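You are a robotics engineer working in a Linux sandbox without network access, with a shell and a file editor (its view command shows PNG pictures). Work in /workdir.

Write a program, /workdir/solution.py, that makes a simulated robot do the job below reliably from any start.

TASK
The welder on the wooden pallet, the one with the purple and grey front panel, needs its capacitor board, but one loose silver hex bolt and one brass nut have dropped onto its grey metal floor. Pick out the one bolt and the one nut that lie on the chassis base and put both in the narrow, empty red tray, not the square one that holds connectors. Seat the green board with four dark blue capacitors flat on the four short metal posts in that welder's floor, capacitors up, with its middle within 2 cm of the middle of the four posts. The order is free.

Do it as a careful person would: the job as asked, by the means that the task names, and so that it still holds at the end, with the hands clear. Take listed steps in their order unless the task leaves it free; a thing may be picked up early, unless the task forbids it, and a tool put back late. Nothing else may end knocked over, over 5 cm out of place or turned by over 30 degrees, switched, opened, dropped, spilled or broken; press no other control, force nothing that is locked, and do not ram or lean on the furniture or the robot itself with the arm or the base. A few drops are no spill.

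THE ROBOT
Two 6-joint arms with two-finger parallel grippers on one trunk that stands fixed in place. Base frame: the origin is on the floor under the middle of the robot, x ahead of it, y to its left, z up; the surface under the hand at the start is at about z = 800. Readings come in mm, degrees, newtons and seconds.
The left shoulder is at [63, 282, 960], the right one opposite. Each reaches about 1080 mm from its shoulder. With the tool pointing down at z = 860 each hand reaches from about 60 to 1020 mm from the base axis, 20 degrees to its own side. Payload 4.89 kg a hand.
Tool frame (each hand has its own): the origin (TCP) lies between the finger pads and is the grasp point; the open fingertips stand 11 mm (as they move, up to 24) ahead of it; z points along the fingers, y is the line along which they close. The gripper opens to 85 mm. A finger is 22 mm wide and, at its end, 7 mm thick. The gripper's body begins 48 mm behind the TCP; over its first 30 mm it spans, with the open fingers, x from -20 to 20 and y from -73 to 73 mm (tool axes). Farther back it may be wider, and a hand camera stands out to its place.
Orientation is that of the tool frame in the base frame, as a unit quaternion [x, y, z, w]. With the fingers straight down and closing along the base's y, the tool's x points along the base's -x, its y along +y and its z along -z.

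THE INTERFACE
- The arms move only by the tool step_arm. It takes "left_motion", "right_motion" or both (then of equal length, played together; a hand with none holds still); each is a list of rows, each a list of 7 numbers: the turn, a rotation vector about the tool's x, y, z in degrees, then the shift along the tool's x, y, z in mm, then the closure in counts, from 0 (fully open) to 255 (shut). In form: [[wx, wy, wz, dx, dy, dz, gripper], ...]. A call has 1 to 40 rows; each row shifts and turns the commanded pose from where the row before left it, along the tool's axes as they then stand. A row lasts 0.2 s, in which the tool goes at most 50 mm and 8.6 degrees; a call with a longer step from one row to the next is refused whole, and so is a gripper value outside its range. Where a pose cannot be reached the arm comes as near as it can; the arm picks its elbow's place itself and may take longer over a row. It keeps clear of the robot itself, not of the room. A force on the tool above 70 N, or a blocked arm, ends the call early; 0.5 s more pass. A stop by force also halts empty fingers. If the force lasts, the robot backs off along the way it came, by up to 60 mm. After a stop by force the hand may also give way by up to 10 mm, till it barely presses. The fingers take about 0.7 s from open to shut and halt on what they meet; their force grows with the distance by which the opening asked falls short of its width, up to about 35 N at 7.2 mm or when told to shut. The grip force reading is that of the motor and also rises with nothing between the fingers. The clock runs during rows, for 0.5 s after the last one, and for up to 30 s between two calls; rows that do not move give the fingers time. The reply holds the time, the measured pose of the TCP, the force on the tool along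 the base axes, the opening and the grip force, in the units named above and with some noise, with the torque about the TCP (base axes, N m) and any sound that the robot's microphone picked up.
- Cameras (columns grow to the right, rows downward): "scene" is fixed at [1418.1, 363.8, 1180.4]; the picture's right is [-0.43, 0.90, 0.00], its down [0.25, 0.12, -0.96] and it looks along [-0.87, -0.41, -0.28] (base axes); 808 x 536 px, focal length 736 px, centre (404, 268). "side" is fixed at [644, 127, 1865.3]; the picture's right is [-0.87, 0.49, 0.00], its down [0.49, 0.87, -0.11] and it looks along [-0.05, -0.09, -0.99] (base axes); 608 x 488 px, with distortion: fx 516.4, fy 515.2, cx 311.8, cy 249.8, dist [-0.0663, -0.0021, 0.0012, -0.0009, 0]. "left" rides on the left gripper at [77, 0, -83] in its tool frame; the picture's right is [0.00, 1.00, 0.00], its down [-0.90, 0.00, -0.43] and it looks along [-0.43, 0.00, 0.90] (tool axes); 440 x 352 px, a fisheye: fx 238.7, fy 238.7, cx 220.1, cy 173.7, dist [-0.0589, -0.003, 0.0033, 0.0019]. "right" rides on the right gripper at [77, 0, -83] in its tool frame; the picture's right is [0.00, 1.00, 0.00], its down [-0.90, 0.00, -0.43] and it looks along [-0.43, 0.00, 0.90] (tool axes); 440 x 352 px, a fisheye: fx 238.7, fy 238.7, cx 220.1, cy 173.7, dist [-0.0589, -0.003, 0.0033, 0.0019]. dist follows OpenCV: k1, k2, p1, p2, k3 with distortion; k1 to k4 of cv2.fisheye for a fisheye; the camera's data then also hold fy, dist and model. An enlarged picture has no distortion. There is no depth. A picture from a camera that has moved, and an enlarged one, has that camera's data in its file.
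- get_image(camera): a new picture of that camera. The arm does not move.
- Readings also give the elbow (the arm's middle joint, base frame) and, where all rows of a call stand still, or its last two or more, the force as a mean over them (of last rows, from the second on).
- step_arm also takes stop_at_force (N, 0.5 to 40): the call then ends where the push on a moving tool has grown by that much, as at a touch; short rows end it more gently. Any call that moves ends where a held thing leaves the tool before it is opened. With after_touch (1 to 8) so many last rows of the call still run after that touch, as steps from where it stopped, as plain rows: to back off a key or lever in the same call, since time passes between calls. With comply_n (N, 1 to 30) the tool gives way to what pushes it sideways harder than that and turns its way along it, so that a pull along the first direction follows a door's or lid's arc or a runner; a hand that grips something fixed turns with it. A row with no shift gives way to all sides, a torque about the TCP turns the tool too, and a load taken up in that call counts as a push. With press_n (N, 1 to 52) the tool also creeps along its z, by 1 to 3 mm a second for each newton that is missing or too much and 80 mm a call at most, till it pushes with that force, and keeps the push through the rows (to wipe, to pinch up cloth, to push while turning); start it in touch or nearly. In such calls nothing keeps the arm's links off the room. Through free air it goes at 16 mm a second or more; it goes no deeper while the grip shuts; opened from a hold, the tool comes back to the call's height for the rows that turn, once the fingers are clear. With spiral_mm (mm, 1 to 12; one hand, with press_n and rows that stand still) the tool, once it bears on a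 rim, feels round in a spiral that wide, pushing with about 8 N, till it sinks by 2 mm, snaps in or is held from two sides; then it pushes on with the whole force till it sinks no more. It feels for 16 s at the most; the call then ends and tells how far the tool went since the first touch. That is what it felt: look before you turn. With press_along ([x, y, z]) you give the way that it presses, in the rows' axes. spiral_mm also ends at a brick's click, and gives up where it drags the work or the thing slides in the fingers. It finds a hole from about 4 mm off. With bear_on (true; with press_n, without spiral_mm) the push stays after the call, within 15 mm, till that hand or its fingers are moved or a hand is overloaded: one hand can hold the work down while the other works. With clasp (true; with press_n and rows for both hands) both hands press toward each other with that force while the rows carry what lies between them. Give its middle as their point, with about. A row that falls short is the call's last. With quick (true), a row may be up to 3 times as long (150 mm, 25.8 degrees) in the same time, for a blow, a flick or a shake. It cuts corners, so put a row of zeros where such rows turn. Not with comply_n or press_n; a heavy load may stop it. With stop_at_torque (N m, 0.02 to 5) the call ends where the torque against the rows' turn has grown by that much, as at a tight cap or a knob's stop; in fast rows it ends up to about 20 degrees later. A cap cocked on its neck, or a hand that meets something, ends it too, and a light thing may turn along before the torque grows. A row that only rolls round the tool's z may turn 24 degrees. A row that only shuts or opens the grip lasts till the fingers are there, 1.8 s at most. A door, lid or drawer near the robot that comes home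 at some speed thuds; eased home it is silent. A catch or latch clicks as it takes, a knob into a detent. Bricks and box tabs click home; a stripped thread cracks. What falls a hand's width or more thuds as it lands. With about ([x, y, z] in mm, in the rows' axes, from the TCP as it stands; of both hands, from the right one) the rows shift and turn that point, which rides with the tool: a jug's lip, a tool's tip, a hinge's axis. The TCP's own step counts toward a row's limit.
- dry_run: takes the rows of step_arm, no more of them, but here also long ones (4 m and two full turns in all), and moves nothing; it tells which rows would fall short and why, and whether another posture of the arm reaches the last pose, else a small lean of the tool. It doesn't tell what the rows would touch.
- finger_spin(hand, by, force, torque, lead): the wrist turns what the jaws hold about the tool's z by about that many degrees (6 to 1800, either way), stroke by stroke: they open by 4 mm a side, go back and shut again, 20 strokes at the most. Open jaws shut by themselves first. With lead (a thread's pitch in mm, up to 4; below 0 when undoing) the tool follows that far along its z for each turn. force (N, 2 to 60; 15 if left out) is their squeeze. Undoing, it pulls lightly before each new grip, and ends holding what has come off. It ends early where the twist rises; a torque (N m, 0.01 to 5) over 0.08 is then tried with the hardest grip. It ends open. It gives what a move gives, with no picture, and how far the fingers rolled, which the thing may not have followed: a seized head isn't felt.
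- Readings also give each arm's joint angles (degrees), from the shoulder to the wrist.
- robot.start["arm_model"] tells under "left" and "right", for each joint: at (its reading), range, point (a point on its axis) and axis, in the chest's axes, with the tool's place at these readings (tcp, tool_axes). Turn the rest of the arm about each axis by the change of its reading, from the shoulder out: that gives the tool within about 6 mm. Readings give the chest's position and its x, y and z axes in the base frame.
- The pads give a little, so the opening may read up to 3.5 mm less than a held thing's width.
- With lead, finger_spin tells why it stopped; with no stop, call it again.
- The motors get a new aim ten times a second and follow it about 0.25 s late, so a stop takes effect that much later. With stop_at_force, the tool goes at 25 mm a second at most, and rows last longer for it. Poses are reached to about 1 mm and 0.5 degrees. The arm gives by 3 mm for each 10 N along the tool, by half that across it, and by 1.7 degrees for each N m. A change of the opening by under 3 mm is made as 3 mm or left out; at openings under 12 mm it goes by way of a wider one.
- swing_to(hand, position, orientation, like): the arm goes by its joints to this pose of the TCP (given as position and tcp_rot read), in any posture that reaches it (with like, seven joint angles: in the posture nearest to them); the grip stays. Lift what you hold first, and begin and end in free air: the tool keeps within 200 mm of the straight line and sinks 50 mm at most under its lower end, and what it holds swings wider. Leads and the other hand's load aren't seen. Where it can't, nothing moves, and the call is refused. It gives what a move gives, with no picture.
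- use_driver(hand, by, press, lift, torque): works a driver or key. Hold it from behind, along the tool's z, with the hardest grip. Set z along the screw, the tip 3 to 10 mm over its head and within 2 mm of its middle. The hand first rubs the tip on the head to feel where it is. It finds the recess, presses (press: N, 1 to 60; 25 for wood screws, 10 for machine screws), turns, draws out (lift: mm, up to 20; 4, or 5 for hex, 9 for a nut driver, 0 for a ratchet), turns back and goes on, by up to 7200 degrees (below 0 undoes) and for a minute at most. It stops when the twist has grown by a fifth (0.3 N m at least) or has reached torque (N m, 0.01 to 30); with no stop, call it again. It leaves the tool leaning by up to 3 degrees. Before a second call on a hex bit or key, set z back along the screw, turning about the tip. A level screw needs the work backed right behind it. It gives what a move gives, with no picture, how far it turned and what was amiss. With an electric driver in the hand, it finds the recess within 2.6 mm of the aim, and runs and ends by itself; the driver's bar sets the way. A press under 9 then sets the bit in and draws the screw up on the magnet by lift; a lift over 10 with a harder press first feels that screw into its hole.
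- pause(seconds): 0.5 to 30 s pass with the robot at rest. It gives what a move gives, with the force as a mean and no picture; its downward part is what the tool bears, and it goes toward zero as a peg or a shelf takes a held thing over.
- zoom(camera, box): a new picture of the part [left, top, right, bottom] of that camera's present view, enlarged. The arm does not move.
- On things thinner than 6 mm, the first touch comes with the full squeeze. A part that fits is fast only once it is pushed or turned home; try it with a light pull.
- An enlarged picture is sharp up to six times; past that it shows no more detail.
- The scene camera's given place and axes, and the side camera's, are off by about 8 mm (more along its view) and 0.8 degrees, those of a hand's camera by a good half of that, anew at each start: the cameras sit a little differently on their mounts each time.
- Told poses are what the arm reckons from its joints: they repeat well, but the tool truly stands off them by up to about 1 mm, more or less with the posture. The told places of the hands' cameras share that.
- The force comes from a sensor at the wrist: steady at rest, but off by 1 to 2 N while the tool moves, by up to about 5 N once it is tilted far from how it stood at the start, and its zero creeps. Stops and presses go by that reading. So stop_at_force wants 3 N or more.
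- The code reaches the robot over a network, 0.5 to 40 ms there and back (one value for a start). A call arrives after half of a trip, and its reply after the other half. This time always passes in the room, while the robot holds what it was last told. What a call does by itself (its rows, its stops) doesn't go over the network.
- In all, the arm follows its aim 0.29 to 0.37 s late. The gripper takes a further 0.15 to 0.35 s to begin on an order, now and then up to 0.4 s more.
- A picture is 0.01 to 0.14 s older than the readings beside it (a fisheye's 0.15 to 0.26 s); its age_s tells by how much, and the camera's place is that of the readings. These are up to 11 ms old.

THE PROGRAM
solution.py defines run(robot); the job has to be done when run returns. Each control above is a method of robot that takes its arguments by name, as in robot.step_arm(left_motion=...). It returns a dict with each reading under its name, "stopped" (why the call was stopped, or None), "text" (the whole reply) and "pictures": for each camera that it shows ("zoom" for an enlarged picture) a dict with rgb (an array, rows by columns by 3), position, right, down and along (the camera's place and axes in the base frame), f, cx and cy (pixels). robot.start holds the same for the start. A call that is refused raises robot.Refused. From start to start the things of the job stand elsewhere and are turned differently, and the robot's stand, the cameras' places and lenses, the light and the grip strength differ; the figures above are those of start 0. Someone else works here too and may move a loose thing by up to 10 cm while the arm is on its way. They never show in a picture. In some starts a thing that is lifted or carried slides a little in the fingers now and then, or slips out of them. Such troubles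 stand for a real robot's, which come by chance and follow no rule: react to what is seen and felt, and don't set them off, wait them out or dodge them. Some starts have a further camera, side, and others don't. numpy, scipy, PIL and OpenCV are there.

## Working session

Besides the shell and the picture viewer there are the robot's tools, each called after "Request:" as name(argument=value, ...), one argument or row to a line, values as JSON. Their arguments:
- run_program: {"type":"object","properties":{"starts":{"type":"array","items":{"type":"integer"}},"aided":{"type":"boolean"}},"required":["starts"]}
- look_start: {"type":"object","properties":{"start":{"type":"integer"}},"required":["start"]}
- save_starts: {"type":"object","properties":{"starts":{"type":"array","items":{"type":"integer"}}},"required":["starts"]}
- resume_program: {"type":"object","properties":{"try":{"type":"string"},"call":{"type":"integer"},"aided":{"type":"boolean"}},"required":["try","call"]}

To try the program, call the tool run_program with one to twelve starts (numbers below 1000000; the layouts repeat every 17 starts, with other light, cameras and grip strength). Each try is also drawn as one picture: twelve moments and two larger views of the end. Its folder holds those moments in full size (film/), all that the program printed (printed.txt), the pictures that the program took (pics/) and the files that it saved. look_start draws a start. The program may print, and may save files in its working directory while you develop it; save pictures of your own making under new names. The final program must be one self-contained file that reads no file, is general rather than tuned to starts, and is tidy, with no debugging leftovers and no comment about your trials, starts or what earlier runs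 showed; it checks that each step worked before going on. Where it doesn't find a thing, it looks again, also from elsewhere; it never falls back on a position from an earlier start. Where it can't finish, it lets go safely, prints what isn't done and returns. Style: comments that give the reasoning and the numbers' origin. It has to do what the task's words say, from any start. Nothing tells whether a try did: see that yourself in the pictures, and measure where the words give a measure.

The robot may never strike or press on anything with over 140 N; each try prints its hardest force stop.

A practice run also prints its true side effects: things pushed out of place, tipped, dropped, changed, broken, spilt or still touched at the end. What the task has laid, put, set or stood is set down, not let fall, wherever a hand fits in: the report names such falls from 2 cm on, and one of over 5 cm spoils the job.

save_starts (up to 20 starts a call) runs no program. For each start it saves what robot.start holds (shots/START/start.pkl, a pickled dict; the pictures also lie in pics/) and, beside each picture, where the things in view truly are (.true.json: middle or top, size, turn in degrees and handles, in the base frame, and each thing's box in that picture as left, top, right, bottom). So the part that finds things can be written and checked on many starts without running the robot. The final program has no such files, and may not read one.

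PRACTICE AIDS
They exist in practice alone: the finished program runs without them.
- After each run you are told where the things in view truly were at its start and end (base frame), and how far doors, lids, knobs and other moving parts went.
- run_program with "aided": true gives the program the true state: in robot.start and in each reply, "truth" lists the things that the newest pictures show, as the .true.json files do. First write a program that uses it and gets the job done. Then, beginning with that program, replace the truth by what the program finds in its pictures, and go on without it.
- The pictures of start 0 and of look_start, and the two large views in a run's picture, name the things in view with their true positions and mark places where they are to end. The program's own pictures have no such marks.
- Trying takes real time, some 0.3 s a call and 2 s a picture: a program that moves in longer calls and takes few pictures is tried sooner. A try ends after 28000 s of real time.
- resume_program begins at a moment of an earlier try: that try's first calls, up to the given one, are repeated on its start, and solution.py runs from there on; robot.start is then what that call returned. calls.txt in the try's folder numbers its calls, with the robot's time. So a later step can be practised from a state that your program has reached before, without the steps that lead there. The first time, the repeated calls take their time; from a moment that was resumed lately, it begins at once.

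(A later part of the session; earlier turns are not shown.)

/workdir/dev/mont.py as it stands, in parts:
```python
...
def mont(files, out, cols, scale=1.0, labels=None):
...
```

View /workdir/dev/m1.png

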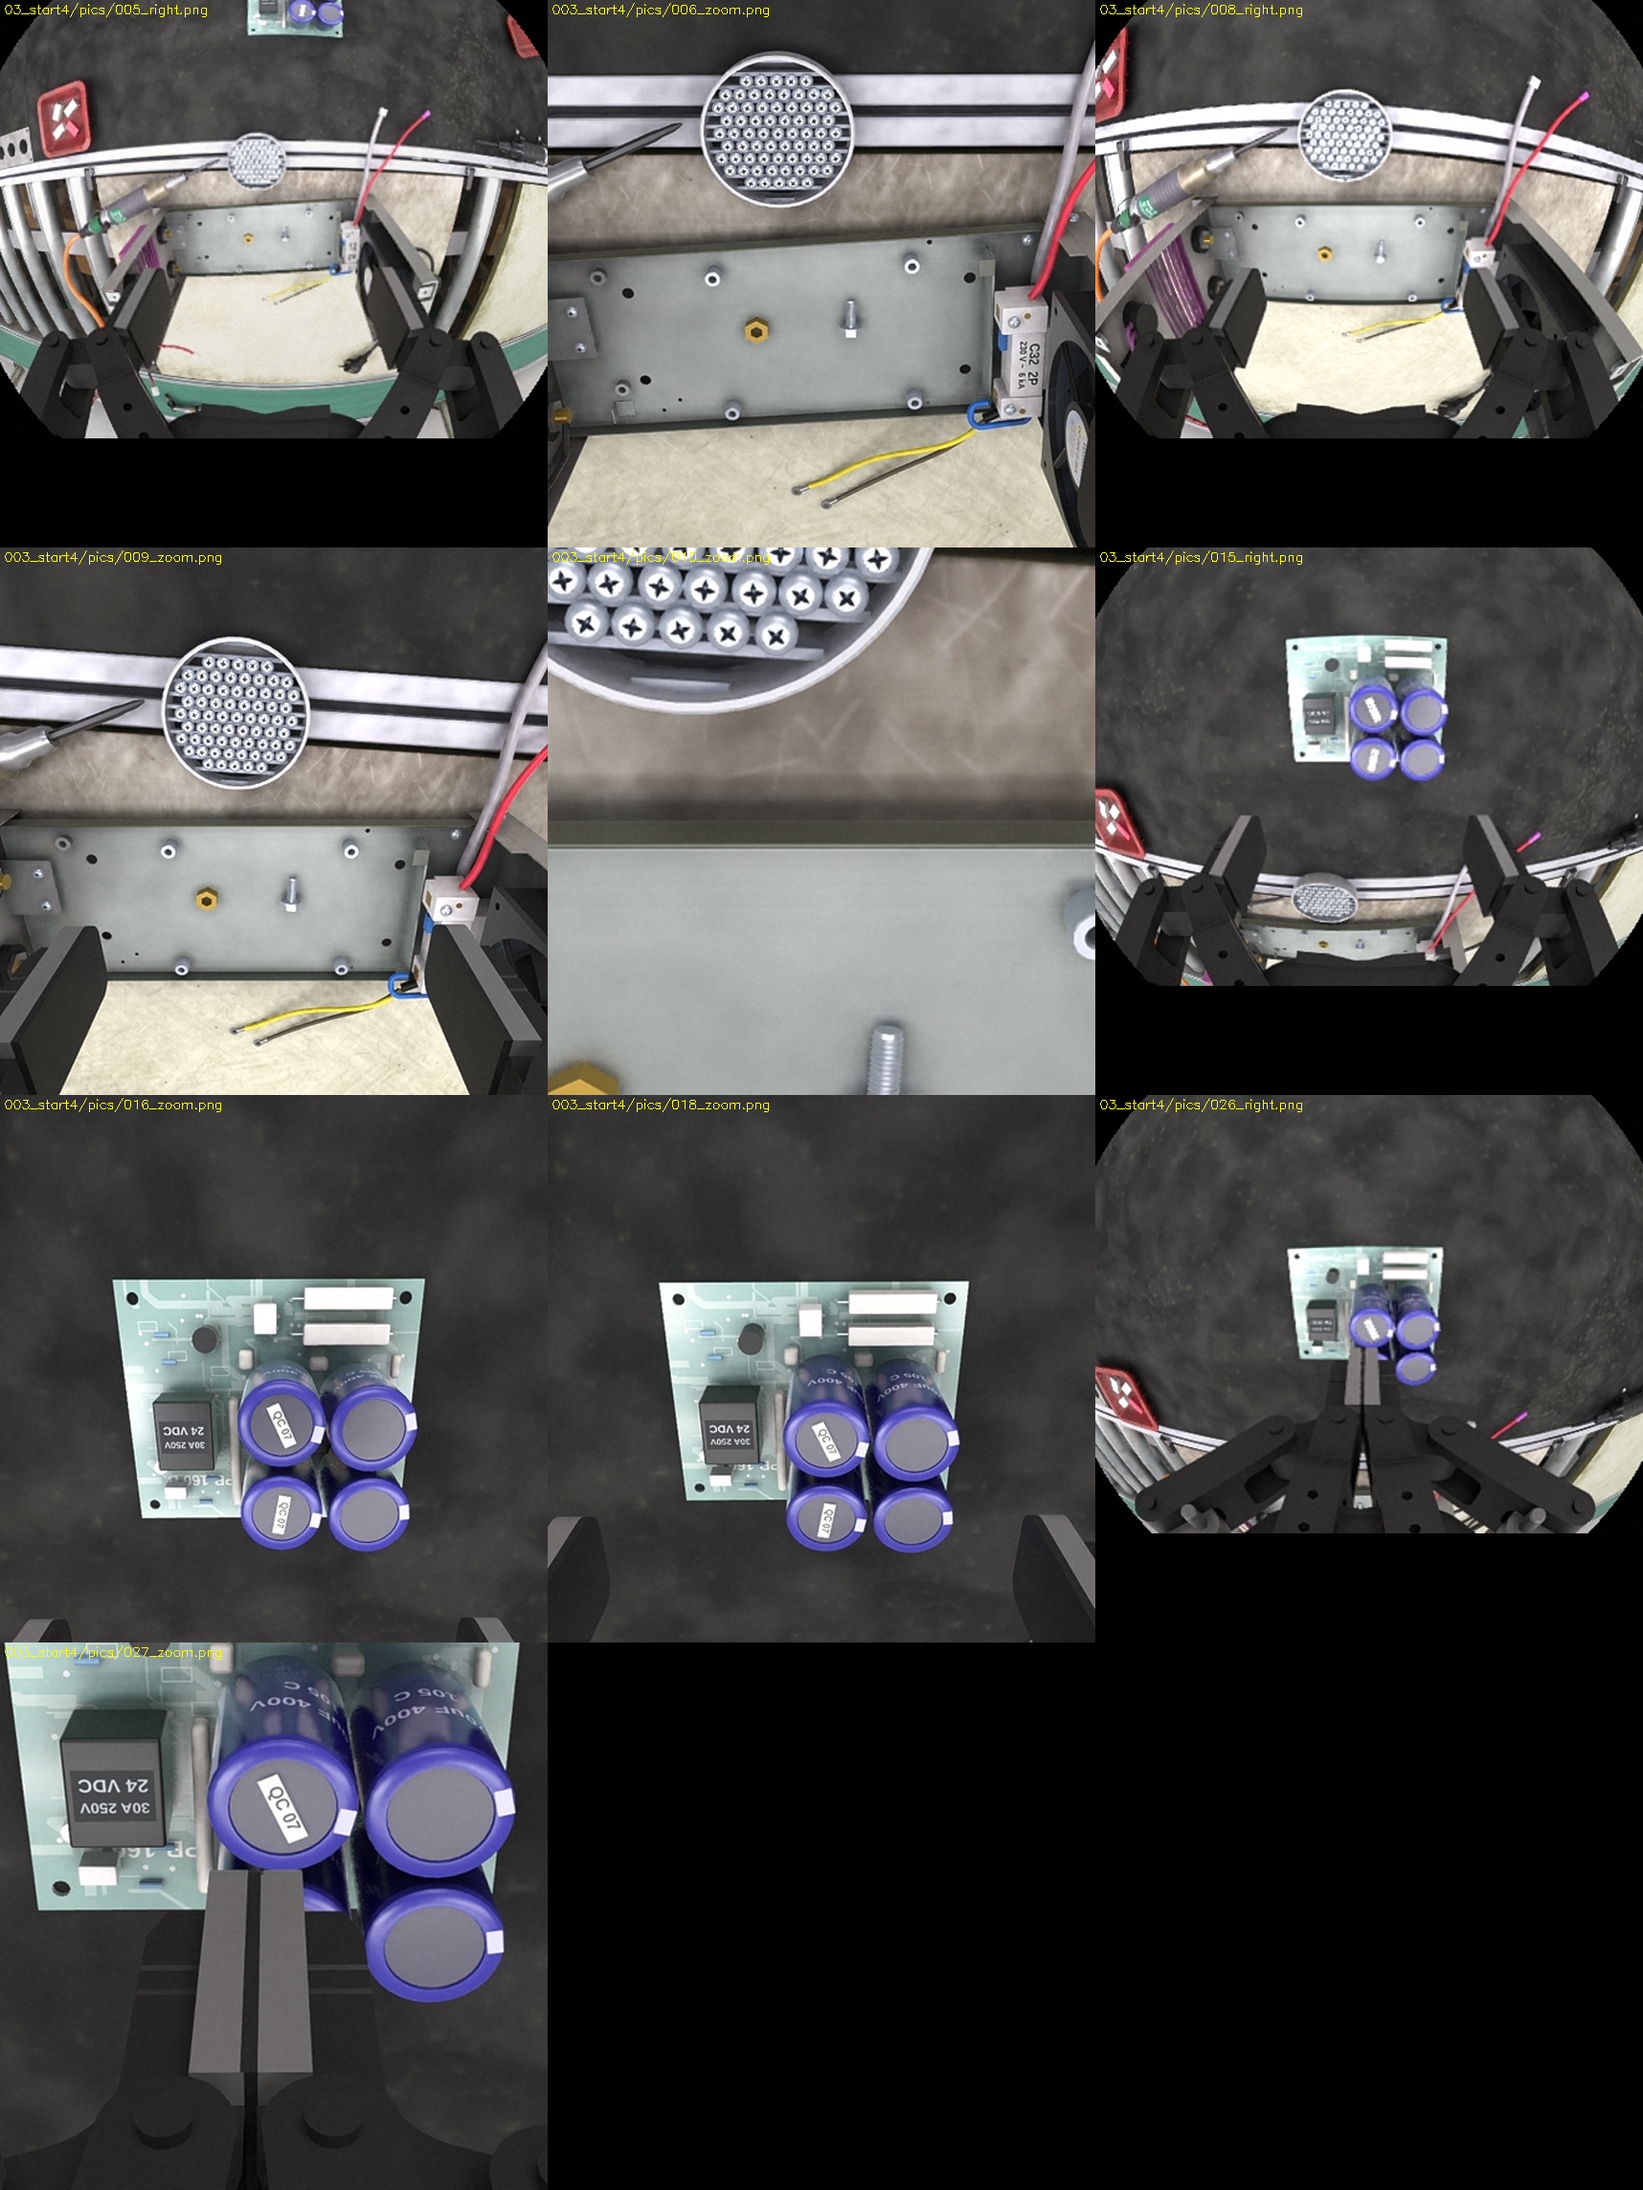

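```bash
cd /workdir; cat > dev/cam.py <<'E'
import json, cv2, numpy as np
np.set_printoptions(suppress=True, precision=2, linewidth=160)
def load(path):
    d=json.load(open(path.replace('.png','.json')))
    for k in ('position','right','down','along'): d[k]=np.array(d[k],float)
    d['rgb']=cv2.imread(path)[...,::-1].copy(); return d
def project(c,P):
    P=np.asarray(P,float); q=(P-c['position'])@np.array([c['right'],c['down'],c['along']]).T
    x,y,z=q[...,0],q[...,1],q[...,2]
    m=c.get('model'); fy=c.get('fy',c['f'])
    if m=='fisheye':
        r=np.hypot(x,y); t=np.arctan2(r,z); k=c['dist']; td=t*(1+k[0]*t**2+k[1]*t**4+k[2]*t**6+k[3]*t**8); s=td/np.maximum(r,1e-9); u,v=x*s,y*s
    else:
        u,v=x/z,y/z
        if m=='radial':
            k1,k2,p1,p2,k3=c['dist']; r2=u*u+v*v; s=1+k1*r2+k2*r2**2+k3*r2**3
            u,v=u*s+2*p1*u*v+p2*(r2+2*u*u), v*s+p1*(r2+2*v*v)+2*p2*u*v
    return np.stack([c['f']*u+c['cx'],fy*v+c['cy']],-1)
def ortho(c,ctr,z,half,res,grid=10):
    n=[int(2*h/res) for h in half]
    X,Y=np.meshgrid(ctr[0]-half[0]+res*np.arange(n[0]),ctr[1]-half[1]+res*np.arange(n[1]),indexing='ij')
    uv=project(c,np.stack([X,Y,np.full_like(X,z)],-1)).astype(np.float32)-0.5
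    im=cv2.remap(c['rgb'],uv[...,0],uv[...,1],cv2.INTER_CUBIC)[...,::-1].copy()
    if grid:
        for a in range(-int(half[0]//grid),int(half[0]//grid)+1):
            for b in range(-int(half[1]//grid),int(half[1]//grid)+1):
                cv2.circle(im,(int((b*grid+half[1])/res),int((a*grid+half[0])/res)),2 if (a%5==0 and b%5==0) else 1,(0,0,255),-1)
    return im
E
cd dev; python3 -c "
from cam import *; from mont import mont
r='../runs/003_start4/pics/'
a=load(r+'009_zoom.png'); b=load(r+'016_zoom.png'); c=load(r+'006_zoom.png')
mont([ortho(a,(961,-116),820,(80,110),.28),ortho(c,(961,-116),820,(80,110),.28),ortho(b,(606,-84),803,(80,110),.28),ortho(b,(606,-84),851,(80,110),.28)],'m1.png',2)
mont([r+'011_scene.png',r+'012_side.png'],'m2.png',2)
"
```

```text
(no output)
```

View /workdir/dev/m1.png

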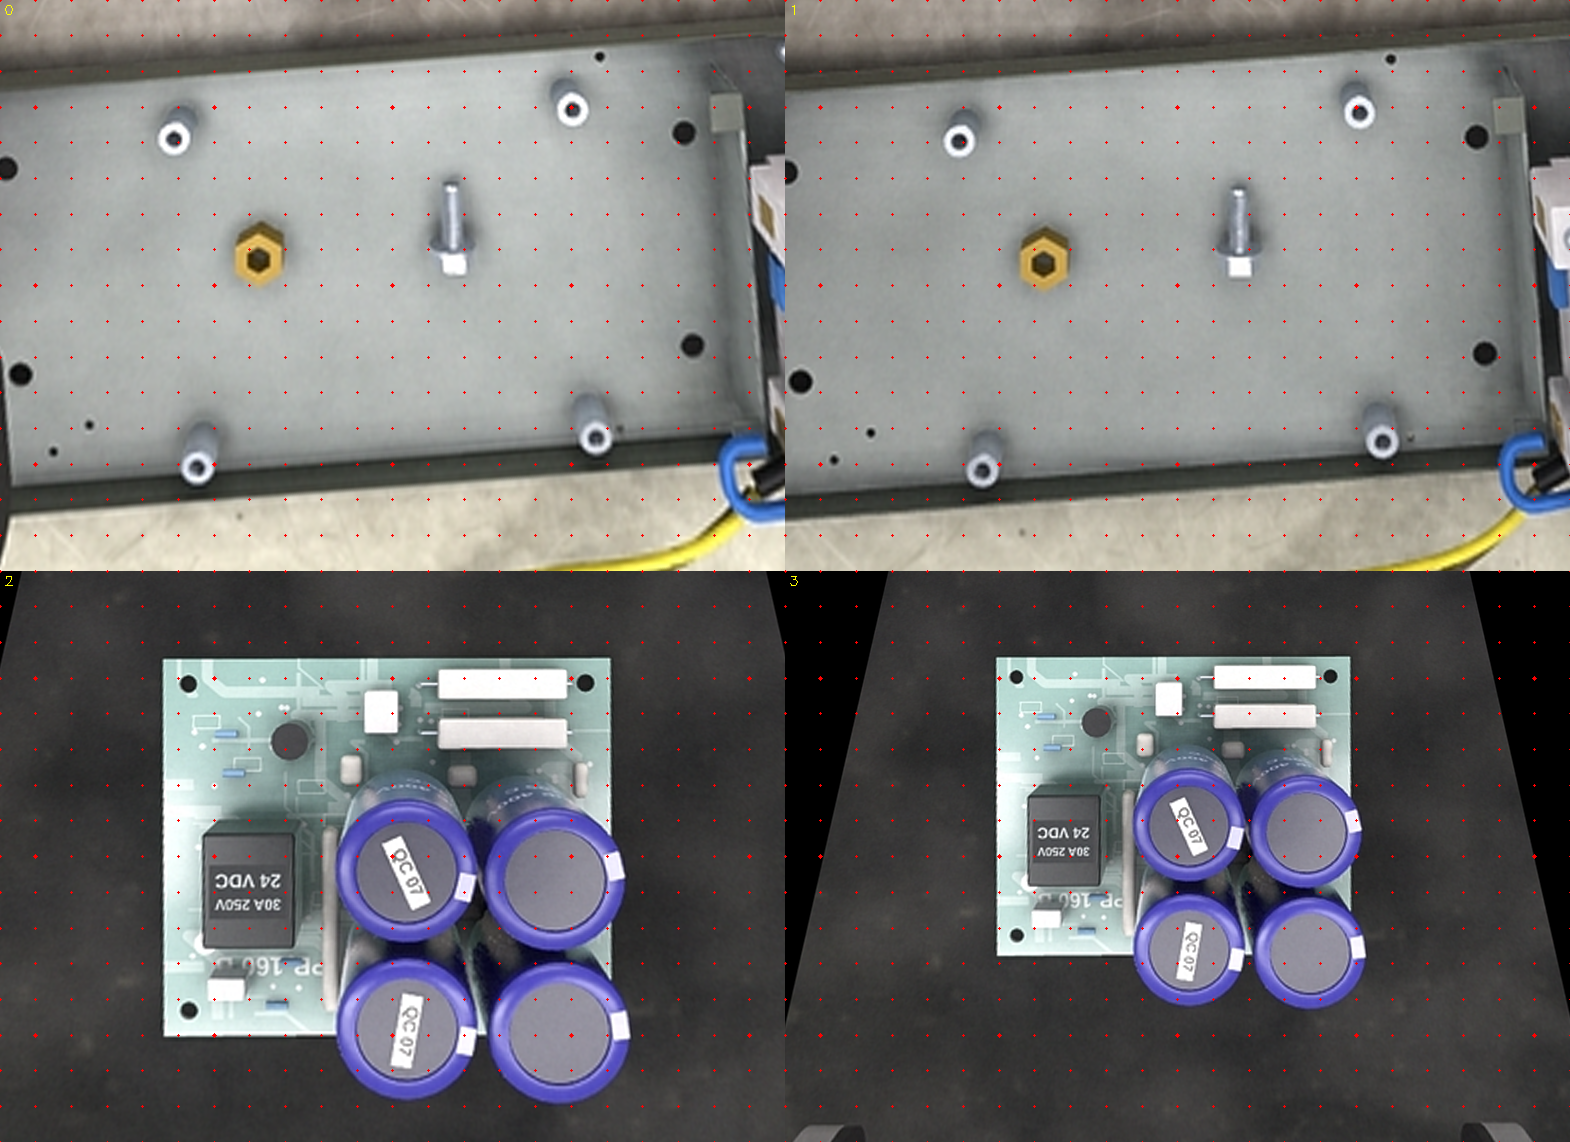

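View /workdir/dev/m2.png

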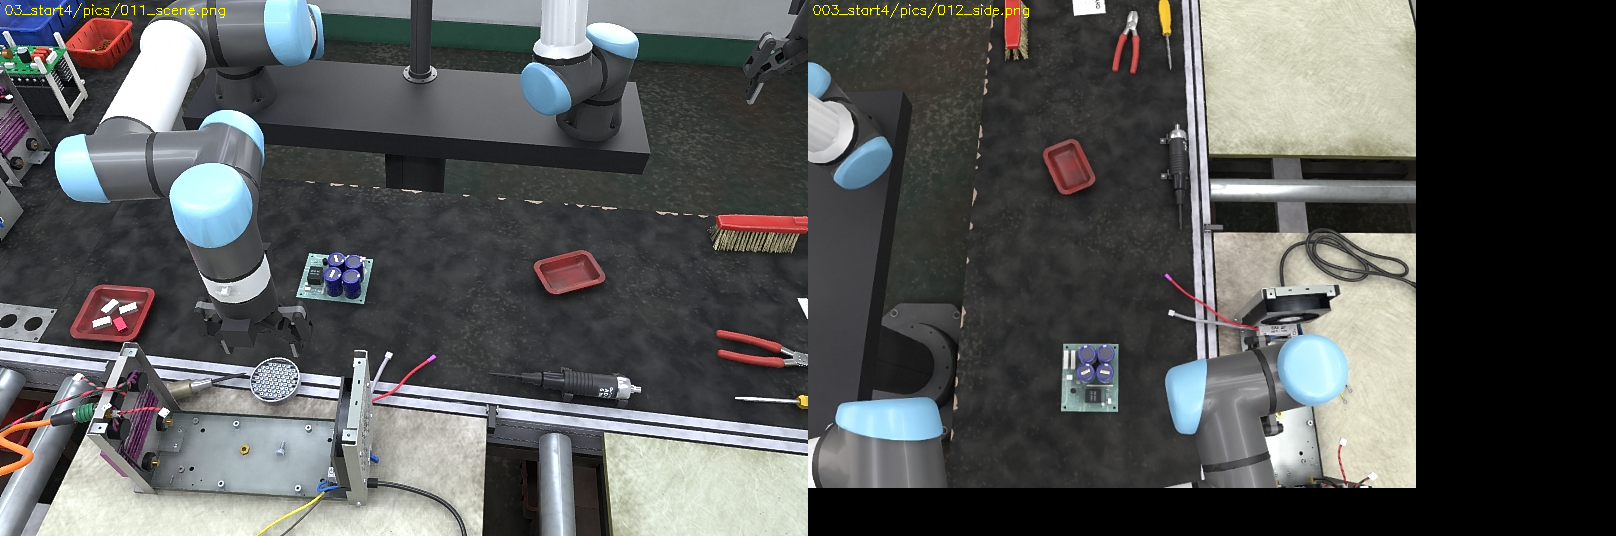

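```bash
cd /workdir; cat > dev/mounts.py <<'E'
import pickle, glob, json, numpy as np
from scipy.spatial.transform import Rotation as Rot
np.set_printoptions(suppress=True, precision=2, linewidth=160)
rel={}
for s in sorted(int(p.split('/')[-1]) for p in glob.glob('shots/*')):
    st=pickle.load(open(f'shots/{s}/start.pkl','rb'))
    o=[]
    for side in ('left','right'):
        R=Rot.from_quat(st[side+'_tcp_rot']).as_matrix(); c=st['pictures'][side]
        o+= [R.T@(c['position']-st[side+'_position']), R.T@c['along']*100, R.T@c['right']*100]
    if s<8: print(s,*o)
    T={}
    for f in glob.glob(f'shots/{s}/pics/*.true.json'):
        for t in json.load(open(f))['things']: T[t['name']]=t
    P=np.array(T['welder chassis board standoffs']['top']); P[2]=0
    for n,t in T.items():
        if 'centre' in t: rel.setdefault(n,[]).append((tuple(np.array(t['centre'])-P),t.get('size'),t.get('foot_top_z',t.get('top_z')), [list(map(int,np.array(c)-P)) for c in t.get('corners',[])]))
for n,v in rel.items():
    print(n,len(set(x[0] for x in v)),np.array(v[0][0]),v[0][1:])
E
python3 dev/mounts.py
```

```text
0 [ 77.7  -0.5 -82.4] [-43.06  -0.16  90.26] [ -0.19 100.     0.07] [ 76.3  -0.5 -82.6] [-43.03  -0.04  90.27] [ -0.14 100.    -0.02]
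1 [ 77.8  -0.4 -82.6] [-43.14  -0.11  90.22] [ -0.13 100.     0.06] [ 76.2  -0.2 -82.5] [-43.09  -0.03  90.25] [ -0.09 100.    -0.01]
2 [ 76.5   0.7 -82.5] [-43.05  -0.04  90.26] [ -0.07 100.     0.02] [ 77.7   0.1 -82.5] [-43.04   0.02  90.26] [ -0.09 100.    -0.07]
3 [ 76.5   0.8 -82.9] [-42.9   -0.18  90.33] [ -0.09 100.     0.17] [ 77.23  -0.33 -82.75] [-42.84  -0.05  90.37] [ -0.01 100.     0.05]
4 [ 75.6    0.65 -81.  ] [-43.    -0.02  90.28] [  0.11 100.     0.08] [ 77.4   0.3 -82.6] [-43.01  -0.07  90.29] [ -0.05 100.     0.06]
5 [ 77.9   0.  -82.5] [-43.06   0.02  90.25] [ -0.13 100.    -0.08] [ 76.5  -0.4 -82.4] [-43.05  -0.01  90.26] [ -0.17 100.    -0.07]
6 [ 75.64   0.55 -82.45] [-43.01  -0.32  90.28] [ -0.23 100.     0.25] [ 77.4   0.4 -82.3] [-42.98  -0.27  90.29] [ -0.28 100.     0.18]
7 [ 77.2    1.15 -82.3 ] [-42.89  -0.01  90.33] [ -0.11 100.    -0.04] [ 77.3  -0.1 -82.4] [-42.81   0.03  90.37] [ -0.02 100.    -0.06]
hex bolt 1 [-14.  19. 814.] ([13.0, 11.0, 21.0], [807.0, 822.0], [])
red bolt tray 17 [-335.  334.  811.] ([68.0, 105.0, 22.0], [800.0, 822.0], [])
brass nut 1 [ -5. -36. 813.] ([13.0, 15.0, 6.0], [810.0, 816.0], [])
capacitor board 17 [-425.   96.  825.] ([126.0, 106.0, 51.0], [800.0, 851.0], [])
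spare black air screwdriver 1 [-177.  442.  821.] ([36.0, 36.0, 243.0], [798.0, 843.0], [])
spade terminal 1 [-203.  228.  803.] ([16.0, 7.0, 6.0], [800.0, 806.0], [])
left pallet stop 2 [-102.  333.  800.] (None, None, [])
sleeved lead connector 2 [-199.  155.  803.] ([10.0, 10.0, 6.0], [800.0, 806.0], [])
red lead 1 [-122.  162.  817.] (None, 842.0, [[-41, 114, 842], [-197, 222, 803], [-197, 222, 803], [-41, 114, 842]])
current knob 1 [ -24. -180.  960.] (None, None, [])
fan rotor 1 [ -6. 138. 923.] (None, None, [])
current twisted wires 1 [   9. -162. 1015.] (None, 1024.0, [[8, -198, 1022], [11, -147, 1018], [-2, -144, 1003], [8, -198, 1022]])
current wire connector 1 [   8. -198. 1022.] ([4.0, 9.0, 9.0], [1020.0, 1025.0], [])
sleeved lead 1 [-114.  135.  814.] (None, 827.0, [[-34, 124, 821], [-194, 154, 803], [-194, 154, 803], [-34, 124, 821]])
driver bit 1 [-117.  -98.  818.] (None, None, [])
arc force twisted wires 2 [  42. -143. 1018.] (None, 1054.0, [[54, -128, 1054], [54, -128, 1054], [36, -153, 1000], [38, -152, 993]])
lamp twisted wires 1 [  32. -116. 1002.] (None, 1009.0, [[37, -150, 994], [33, -82, 1009], [33, -82, 1009], [37, -150, 994]])
arc force knob 1 [  43. -176.  960.] (None, None, [])
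welder front panel 1 [   8. -158.  905.] ([52.0, 130.0, 211.0], [800.0, 1011.0], [])
arc force wire connector 2 [  54. -128. 1054.] ([4.0, 9.0, 9.0], [1049.0, 1059.0], [])
lamp wire connector 2 [  33.  -82. 1009.] ([4.0, 9.0, 9.0], [1006.0, 1012.0], [])
meter twisted wires 1 [  71. -202. 1044.] (None, 1060.0, [[153, -273, 1060], [15, -142, 1012], [14, -149, 993], [153, -273, 1060]])
driver direction switch 1 [ -39. -261.  843.] (None, None, [])
screw dish 1 [-124.  -20.  810.] ([80.0, 80.0, 20.0], [800.0, 820.0], [])
connector housing 4 [-233. -354.  808.] ([28.0, 14.0, 9.0], [804.0, 813.0], [])
red connector tray 1 [-216. -336.  811.] ([105.0, 100.0, 22.0], [800.0, 822.0], [])
air screwdriver 1 [ -71. -215.  819.] ([36.0, 45.0, 202.0], [795.0, 842.0], [])
right pallet stop 1 [-103. -301.  800.] (None, None, [])
breaker toggle 1 [ -6. 163. 838.] (None, None, [])
small screw 1 [-117.  -47.  811.] ([7.0, 7.0, 13.0], [804.0, 817.0], [])
```

```bash
cd /workdir; cat > dev/a1.py <<'E'
import pickle
import numpy as np, cv2
from scipy.spatial.transform import Rotation as Rot
np.set_printoptions(suppress=True, precision=1, linewidth=200)
UP=np.array([0,0,1.0])
DOWN = np.diag([-1.0, 1.0, -1.0])
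def turn(deg): return Rot.from_euler('z',deg,degrees=True).as_matrix()
def tool(yaw=0,lean=0): return turn(yaw)@Rot.from_euler('y',-lean,degrees=True).as_matrix()@DOWN
def tip_ahead(w): return 11+np.sqrt(57.5**2-(w/2-5.6)**2)-44
def project(c,P):
    q=(np.asarray(P,float)-c['position'])@np.array([c['right'],c['down'],c['along']]).T
    x,y,z=q[...,0],q[...,1],q[...,2]
    r=np.hypot(x,y); t=np.arctan2(r,z); k=c['dist']; td=t*(1+k[0]*t**2+k[1]*t**4+k[2]*t**6+k[3]*t**8); s=td/np.maximum(r,1e-9)
    return np.stack([c['f']*x*s+c['cx'],c['fy']*y*s+c['cy']],-1)
LOG=[]; T={}
class Hand:
    def __init__(s, robot, side):
        s.r=robot; s.side=side; s.count=0; s.read(robot.start); s.lens=robot.start['pictures'][side]
        s.mount=s.R.T@(s.lens['position']-s.p); s.axes=np.array([s.lens[k] for k in('right','down','along')])@s.R
    def read(s, rep):
        s.rep=rep; s.p=np.array(rep[s.side+'_position'],float); s.R=Rot.from_quat(rep[s.side+'_tcp_rot']).as_matrix(); s.w=rep[s.side+'_grip_width']
    def span(s,p,R):
        sg=1 if s.side=='right' else -1
        W=p-242*R[:,2]-np.array([60,-420*sg,960]); az=np.arctan2(W[1],W[0])-sg*np.arcsin(133.5/np.hypot(*W[:2]))
        n=np.array([-np.sin(az),np.cos(az),0]); a=np.cross(R[:,2],n); a/=np.linalg.norm(a)
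        v=W-100*a; return np.linalg.norm(v-n*(v@n))
    def lean_for(s,pts,yaw,least=0):
        for l in range(least,40):
            if all(s.span(np.array(p,float),tool(yaw,l))<800 for p in pts): return l
    def go(s,*way,mm=40,deg=7,still=2,tag='',**kw):
        rows=[]; p,R=s.p,s.R
        for q,Q in way:
            w=Rot.from_matrix(R.T@Q).as_rotvec(); d=np.array(q,float)-p
            n=max(1,int(np.ceil(max(np.linalg.norm(d)/mm,np.degrees(np.linalg.norm(w))/deg))))
            for k in range(n):
                rows.append([*np.degrees(w/n),*(R.T@d/n),s.count]); R=R@Rot.from_rotvec(w/n).as_matrix()
            p=np.array(q,float)
        rows+= [[0]*6+[s.count]]*still
        rows=[[float(v) for v in r] for r in rows]
        for i in range(0,len(rows),40):
            rep=s.r.step_arm(**{s.side+'_motion':rows[i:i+40]},**kw); s.read(rep)
            if rep['stopped']: break
        print('go',tag,s.side,p,'err',s.p-p,'%.2f'%np.degrees(Rot.from_matrix(R.T@s.R).magnitude()),rep['stopped'],'F',rep[s.side+'_force'],'M',rep[s.side+'_moment'],'w',s.w,rep[s.side+'_grasp_force'],'t',rep['time'],[l for l in rep['text'].split('\n') if not l.startswith(('left','right','chest','time'))])
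        return rep
    def jaws(s,w):
        s.count=int(np.clip(round((85.2-w)*3),0,255)); rep=s.r.step_arm(**{s.side+'_motion':[[0,0,0,0,0,0,s.count]]}); s.read(rep)
        print('jaws',w,'->',s.w,rep[s.side+'_grasp_force'],rep[s.side+'_force'],s.p,rep['time']); return rep
    def look(s,tag,P=None,half=None):
        if P is None: rep=s.r.get_image(camera=s.side); pic=rep['pictures'][s.side]
        else:
            A=s.axes@s.R.T; c=dict(s.lens,position=s.p+s.R@s.mount,right=A[0],down=A[1],along=A[2])
            u,v=project(c,P); h=c['f']*np.arctan(half/np.linalg.norm(P-c['position']))
            box=[int(max(0,u-h)),int(max(0,v-h)),int(min(440,u+h)),int(min(352,v+h))]
            rep=s.r.zoom(camera=s.side,box=box); pic=rep['pictures']['zoom']
        t=rep.get('truth',[]); t=t.get('things',t) if isinstance(t,dict) else t
        for x in t:
            n=x['name']
            if n in KEY:
                c0=np.array(x.get('centre',x.get('top')))
                if n in T and (np.abs(c0-T[n][0]).max()>2): print('   TRUTH',n,T[n][0],'->',c0,x['yaw'],x.get('tilt'))
                T[n]=(c0,x['yaw'],x.get('tilt'))
        LOG.append(dict(tag=tag,pic=pic,p=s.p,R=s.R,w=s.w,side=s.side,truth={x['name']:x for x in t if x['name'] in KEY},T=dict(T)))
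KEY=['hex bolt','brass nut','red bolt tray','capacitor board','welder chassis board standoffs']
def view(P,R,rng): return P-R@(np.array([77,0,-83.])+rng*np.array([-.43,0,.903])),R
def tcp_for(corner,R,w):
    """TCP that puts the lowest line of the finger tips at `corner`"""
    lean=np.degrees(np.arcsin(-R[2,0]))
    return np.array(corner,float)-R@np.array([11*np.clip(lean/10,0,1),0,tip_ahead(w)])+UP*11*(1-np.clip(lean/10,0,1))*np.sin(np.radians(lean))
def small(h,name):
    C,cy=T[KEY[4]][0],T[KEY[4]][1]+90
    for attempt in range(3):
        P=T[name][0].copy(); yaw=0
        lean=h.lean_for([P+[5,0,20],P+[5,0,70]],yaw,10); R=tool(yaw,lean); print('lean',lean)
        gate=C+turn(cy)@[-190,45,0]; gate[2]=930
        h.count=int((85.2-34)*3)
        if h.p[0]<gate[0]+20: h.go((gate,R),still=0)
        h.go((tcp_for([P[0]-30,P[1],860],R,34),R)); h.look('hover '+name,P,45)
        P=T[name][0].copy(); off=-3 if name=='brass nut' else -1
        h.go((tcp_for([P[0]+off,P[1],825],R,34),R),mm=20); h.look('near '+name,P,25)
        if np.linalg.norm(T[name][0]-P)>3: continue
        h.go((tcp_for([P[0]+off,P[1],805],R,34),R),mm=1.5,still=0,stop_at_force=4,tag='touch')
        print('   touch corner z',h.p[2]-tcp_for([0,0,0],R,34)[2])
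        h.go((h.p,R),tag='rest');
        h.go((h.p+UP*2,R)); h.jaws(0); h.look('grip '+name,h.p+h.R@[5,0,20],25)
        h.go((h.p+UP*35,R),mm=15); h.look('held '+name,h.p+h.R@[5,0,20],25)
        if h.w>3: break
    z=h.p[2]; gate[2]=z; mid=C+turn(cy)@[-40,45,0]; mid[2]=z
    Y=T['red bolt tray'][0]; az=np.degrees(np.arctan2(Y[1]+420,Y[0]-60))-8
    l2=h.lean_for([Y+[20,20,20],Y+[20,20,100]],az,10); R2=tool(az,l2); print('tray lean',l2)
    rep=h.go((mid,R),(gate,R),(gate+UP*40,R),(Y+turn(az)@[-40,0,100],R2),mm=25,tag='carry')
    if rep['stopped']:
        h.look('slip'); return
    h.look('tray held'); h.look('tray held zoom',Y,120)
    Y,yy=T['red bolt tray'][:2]; e=turn(yy)@[0,1,0]; Q=Y+e*(16 if name=='brass nut' else -16)
    l2=h.lean_for([Q+[0,0,20],Q+[0,0,60]],az,10); R2=tool(az,l2)
    rep=h.go((tcp_for([Q[0],Q[1],835],R2,12),R2),mm=25); h.look('tray near',Y,70)
    rep=h.go((tcp_for([Q[0],Q[1],812],R2,12),R2),mm=10,still=0)
    rep=h.go((tcp_for([Q[0],Q[1],795],R2,12),R2),mm=1.5,still=0,stop_at_force=4,tag='touch tray')
    print('   touch corner z',h.p[2]-tcp_for([0,0,0],R2,12)[2])
    h.go((h.p+UP*1.5,R2)); h.jaws(h.w+10); h.go((h.p+UP*60,R2),mm=15,still=0)
    h.count=0; h.go((Y+turn(az)@[-60,0,120],R2)); h.look('tray after',Y,80)
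def board(h):
    C,cy=T[KEY[4]][0],T[KEY[4]][1]+90
    G=np.array([12,21,0.]); goal=C+turn(cy)@G
    lean=h.lean_for([goal+[0,0,35],goal+[0,0,70]],cy,10); print('board lean',lean)
    h.count=0
    for k in range(3):
        B,by=T['capacitor board'][0],T['capacitor board'][1]+90; R=tool(by,lean); g=B+turn(by)@G; g[2]=852
        h.go((g+UP*100-turn(by)@[20,0,0],R)); h.look('board hover',B,95)
        if np.linalg.norm(T['capacitor board'][0]-B)>2: continue
        h.go((g+UP*30,R),mm=25); h.look('board near',B,95)
        if np.linalg.norm(T['capacitor board'][0]-B)<2: break
    g-=R[:,2]*5-UP*-6
    h.go((g,R),mm=8,stop_at_force=8); h.jaws(0); h.look('board grip',B,95)
    h.go((g+UP*40,R),mm=12); h.look('board held',B+UP*40,95); h.look('board held')
    R2=tool(cy,lean); gate=C+turn(cy)@[-230,21,0]; gate[2]=h.p[2]
    over=goal+(g-(B+turn(by)@G))*[1,1,0]; over[2]=h.p[2]
    rep=h.go((gate,R2),(over,R2),mm=20,tag='carry board')
    h.look('board over'); h.look('board over',C+UP*40,95); h.r.get_image(camera='scene')
    if rep['stopped']: return
    h.go((over-UP*12,R2),mm=6,still=0)
    h.go((over-UP*30,R2),mm=1.2,still=0,stop_at_force=5,tag='seat'); h.go((h.p,R2))
    h.look('board seated',C+UP*20,95)
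    h.jaws(80); h.go((h.p+UP*35,R2),mm=12,still=0); h.count=0; h.go((h.p+[-40,0,50],R2)); h.look('board after',C+UP*10,100)
    h.go((h.p+[-150,0,80],tool(0,0)))
def run(robot):
    t=robot.start['truth']; t=t.get('things',t) if isinstance(t,dict) else t
    for x in t:
        if x['name'] in KEY: T[x['name']]=(np.array(x.get('centre',x.get('top'))),x['yaw'],x.get('tilt'))
    try:
        h=Hand(robot,'right'); l=Hand(robot,'left')
        l.go(([330,620,1150],tool(30,0)),still=0)
        h.go(([h.p[0]-50,h.p[1],1150],tool()),([470,60,1180],tool(0,-12))); h.look('survey')
        B=T['capacitor board'][0]
        for yaw,lean in ((70,-10),(0,25),(-70,-10),(0,-10)):
            h.go(view(B,tool(yaw,lean),230)); h.look('calib',B,100); B=T['capacitor board'][0]
        h.go(([620,-110,1080],tool(0,0))); h.look('chassis far'); h.look('chassis far zoom',np.array([900,-110,815.]),230)
        C=T[KEY[4]][0]
        h.go((C+[-100,0,150],tool(0,8))); h.look('chassis',C,130)
        h.go((C+[-50,0,90],tool(0,15))); h.look('chassis2',C,100)
        small(h,'brass nut'); small(h,'hex bolt'); board(h)
    finally:
        pickle.dump(LOG,open('log.pkl','wb'))
E
cp dev/a1.py solution.py
```

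```text
(no output)
```

Request:
run_program(
  starts=[4],
  aided=true,
)

```text
start 4: the program ran to its end; ended at 124 s after 92 calls; force stops 0; side effects: none; picture: runs/004_start4/film.png
truly, at the start (base frame, mm): hex bolt middle [947.0, -97.0, 814.0], turned -90.0 degrees; red bolt tray middle [553.0, 348.0, 811.0], turned 24.0 degrees; brass nut middle [956.0, -152.0, 813.0], turned -90.0 degrees; capacitor board middle [606.0, -84.0, 825.0], turned -90.0 degrees; welder chassis board standoffs top [961.0, -116.0, 820.0], turned -86.0 degrees; current knob middle [937.0, -296.0, 960.0], turned to 0.0 degrees (shut -135.0, open 135.0); driver bit middle [844.0, -214.0, 818.0], slid to 0.0 (shut 0.0, open 3.0); current twisted wires middle [970.0, -278.0, 1015.0]; connector housing middle [728.0, -436.0, 808.0], turned -56.0 degrees; current wire connector middle [969.0, -314.0, 1022.0], turned -105.0 degrees; connector housing middle [762.0, -436.0, 808.0], turned 44.0 degrees; screw dish middle [837.0, -136.0, 810.0], turned -90.0 degrees; red connector tray middle [745.0, -452.0, 811.0], turned -88.0 degrees; connector housing middle [728.0, -470.0, 808.0], turned -25.0 degrees; lamp twisted wires middle [993.0, -232.0, 1002.0]; lamp wire connector middle [994.0, -198.0, 1009.0], turned -113.0 degrees
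truly, at the end (base frame, mm): hex bolt middle [560.0, 334.0, 809.0], turned -41.0 degrees; red bolt tray middle [553.0, 348.0, 811.0], turned 25.0 degrees; brass nut middle [548.0, 365.0, 807.0], turned -41.0 degrees; capacitor board middle [962.0, -116.0, 845.0], turned -86.0 degrees; welder chassis board standoffs top [961.0, -116.0, 820.0], turned -86.0 degrees; small screw middle [857.0, -110.0, 811.0], turned 138.0 degrees; small screw middle [857.0, -118.0, 811.0], turned 147.0 degrees; fan rotor middle [955.0, 22.0, 923.0], turned to -0.0 degrees (shut 0.0, open 360.0); small screw middle [857.0, -125.0, 811.0], turned -83.0 degrees; lamp wire connector middle [994.0, -198.0, 1009.0], turned -113.0 degrees; screw dish middle [837.0, -136.0, 810.0], turned -90.0 degrees; small screw middle [857.0, -133.0, 811.0], turned 86.0 degrees; small screw middle [864.0, -121.0, 811.0], turned -127.0 degrees; small screw middle [857.0, -140.0, 811.0], turned -103.0 degrees; small screw middle [864.0, -129.0, 811.0], turned -130.0 degrees; small screw middle [857.0, -148.0, 811.0], turned 17.0 degrees
truly, parts that move: current knob turns from -135 (shut) to 135 (open) degrees: 0 at the start, 0 to 0 on the way, 0 at the end; driver bit slides from 0 (shut) to 3 (open) mm: 0 at the start, 0 to 0 on the way, 0 at the end; breaker toggle turns from -25 (shut) to 25 (open) degrees: -25 at the start, -25 to -25 on the way, -25 at the end; left pallet stop turns from 0 (shut) to 175 (open) degrees: -0 at the start, -0 to -0 on the way, -0 at the end; fan rotor turns from 0 (shut) to 360 (open) degrees: -0 at the start, -0 to -0 on the way, -0 at the end
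, 0.7, -0.3] M [-0.09, -0.05, -0.03] w 85.2 0.1 t 91.6 []
   TRUTH hex bolt [559. 333. 838.] -> [560. 334. 809.] -41.0 102
board lean 19
go  right [598. -63. 952.] err [ 1.2 -0.3  0.7] 0.16 None F [0.7, 1.6, -0.4] M [-0.22, 0.1, -0.07] w 85.2 0.1 t 94.8 []
go  right [618. -63. 882.] err [0.1 0.4 0.7] 0.26 None F [0.5, 1.2, 0.4] M [-0.17, 0.08, -0.04] w 85.2 0.0 t 96.5 []
   TRUTH capacitor board [606. -84. 825.] -> [553. -36. 825.] -87.0 0
go  right [543.9 -15.4 952. ] err [-0.1 -0.2 -0.4] 0.22 None F [0.4, 0.6, -0.4] M [-0.08, 0.04, -0.03] w 85.2 0.1 t 98.3 []
go  right [563.9 -14.4 882. ] err [ 0.3 -0.4 -0.4] 0.22 None F [0.2, 1.2, -0.2] M [-0.17, 0.02, -0.04] w 85.2 0.1 t 100.0 []
go  right [562.3 -14.5 850.7] err [-0.5 -0.1  0.6] 0.62 None F [0.6, 1.7, 0.3] M [-0.23, 0.1, -0.06] w 85.2 0.0 t 102.4 []
jaws 0 -> 63.6 42.0 [-0.1, 0.5, 0.4] [561.6 -14.6 851.5] 104.6
go  right [562.3 -14.5 890.7] err [ 0.6  0.1 -0.3] 0.39 None F [0.5, 1.1, -3.7] M [-0.14, 0.02, -0.05] w 63.6 42.0 t 106.6 []
   TRUTH capacitor board [553. -36. 826.] -> [554. -36. 864.] -87.0 1
go carry board right [969.9 -94.3 890.4] err [ 0.1 -0.7  1.1] 0.27 None F [0.3, 1.4, -3.0] M [-0.18, 0.03, -0.05] w 63.6 41.7 t 112.4 []
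   TRUTH capacitor board [554. -36. 864.] -> [ 962. -117.  866.] -86.0 0
go  right [969.9 -94.3 878.4] err [ 0.1 -0.   0.1] 0.36 None F [0.5, 1.4, -2.4] M [-0.17, 0.09, -0.04] w 63.6 41.8 t 113.8 []
go seat right [969.9 -94.3 860.4] err [ 0.1  0.3 11.4] 0.32 stopped in row 10 (right hand): the force on the tool changed by as much as was asked; the commanded pose now lies on the row's line, as far along as the tool got F [0.4, 1.0, -2.1] M [-0.13, 0.04, -0.04] w 63.6 41.4 t 116.4 ["stopped in row 10 (right hand): the force on the tool changed by as much as was asked; the commanded pose now lies on the row's line, as far along as the tool got"]
go  right [970.  -94.  871.8] err [ 0.1 -0.2  0.5] 0.06 None F [0.0, 0.5, -1.7] M [-0.2, 0.0, -0.06] w 63.6 42.3 t 117.7 []
   TRUTH capacitor board [ 962. -117.  866.] -> [ 962. -116.  846.] -86.0 1
jaws 80 -> 80.0 0.2 [0.1, 1.1, -0.6] [970.1 -94.3 871.3] 119.1
go  right [970.1 -94.3 906.3] err [-0.4 -0.1  0.6] 0.06 None F [0.4, 1.4, -0.1] M [-0.19, 0.07, -0.07] w 80.0 0.0 t 120.4 []
go  right [929.7 -94.4 956.9] err [ 0.   0.1 -0.3] 0.06 None F [0.6, 2.2, -0.5] M [-0.28, 0.07, -0.1] w 84.8 0.1 t 121.9 []
go  right [ 779.7  -94.3 1036.6] err [-0.3  0.3  0.2] 0.26 None F [0.2, 0.8, 0.4] M [-0.1, 0.04, 0.01] w 84.8 0.2 t 124.1 []
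```

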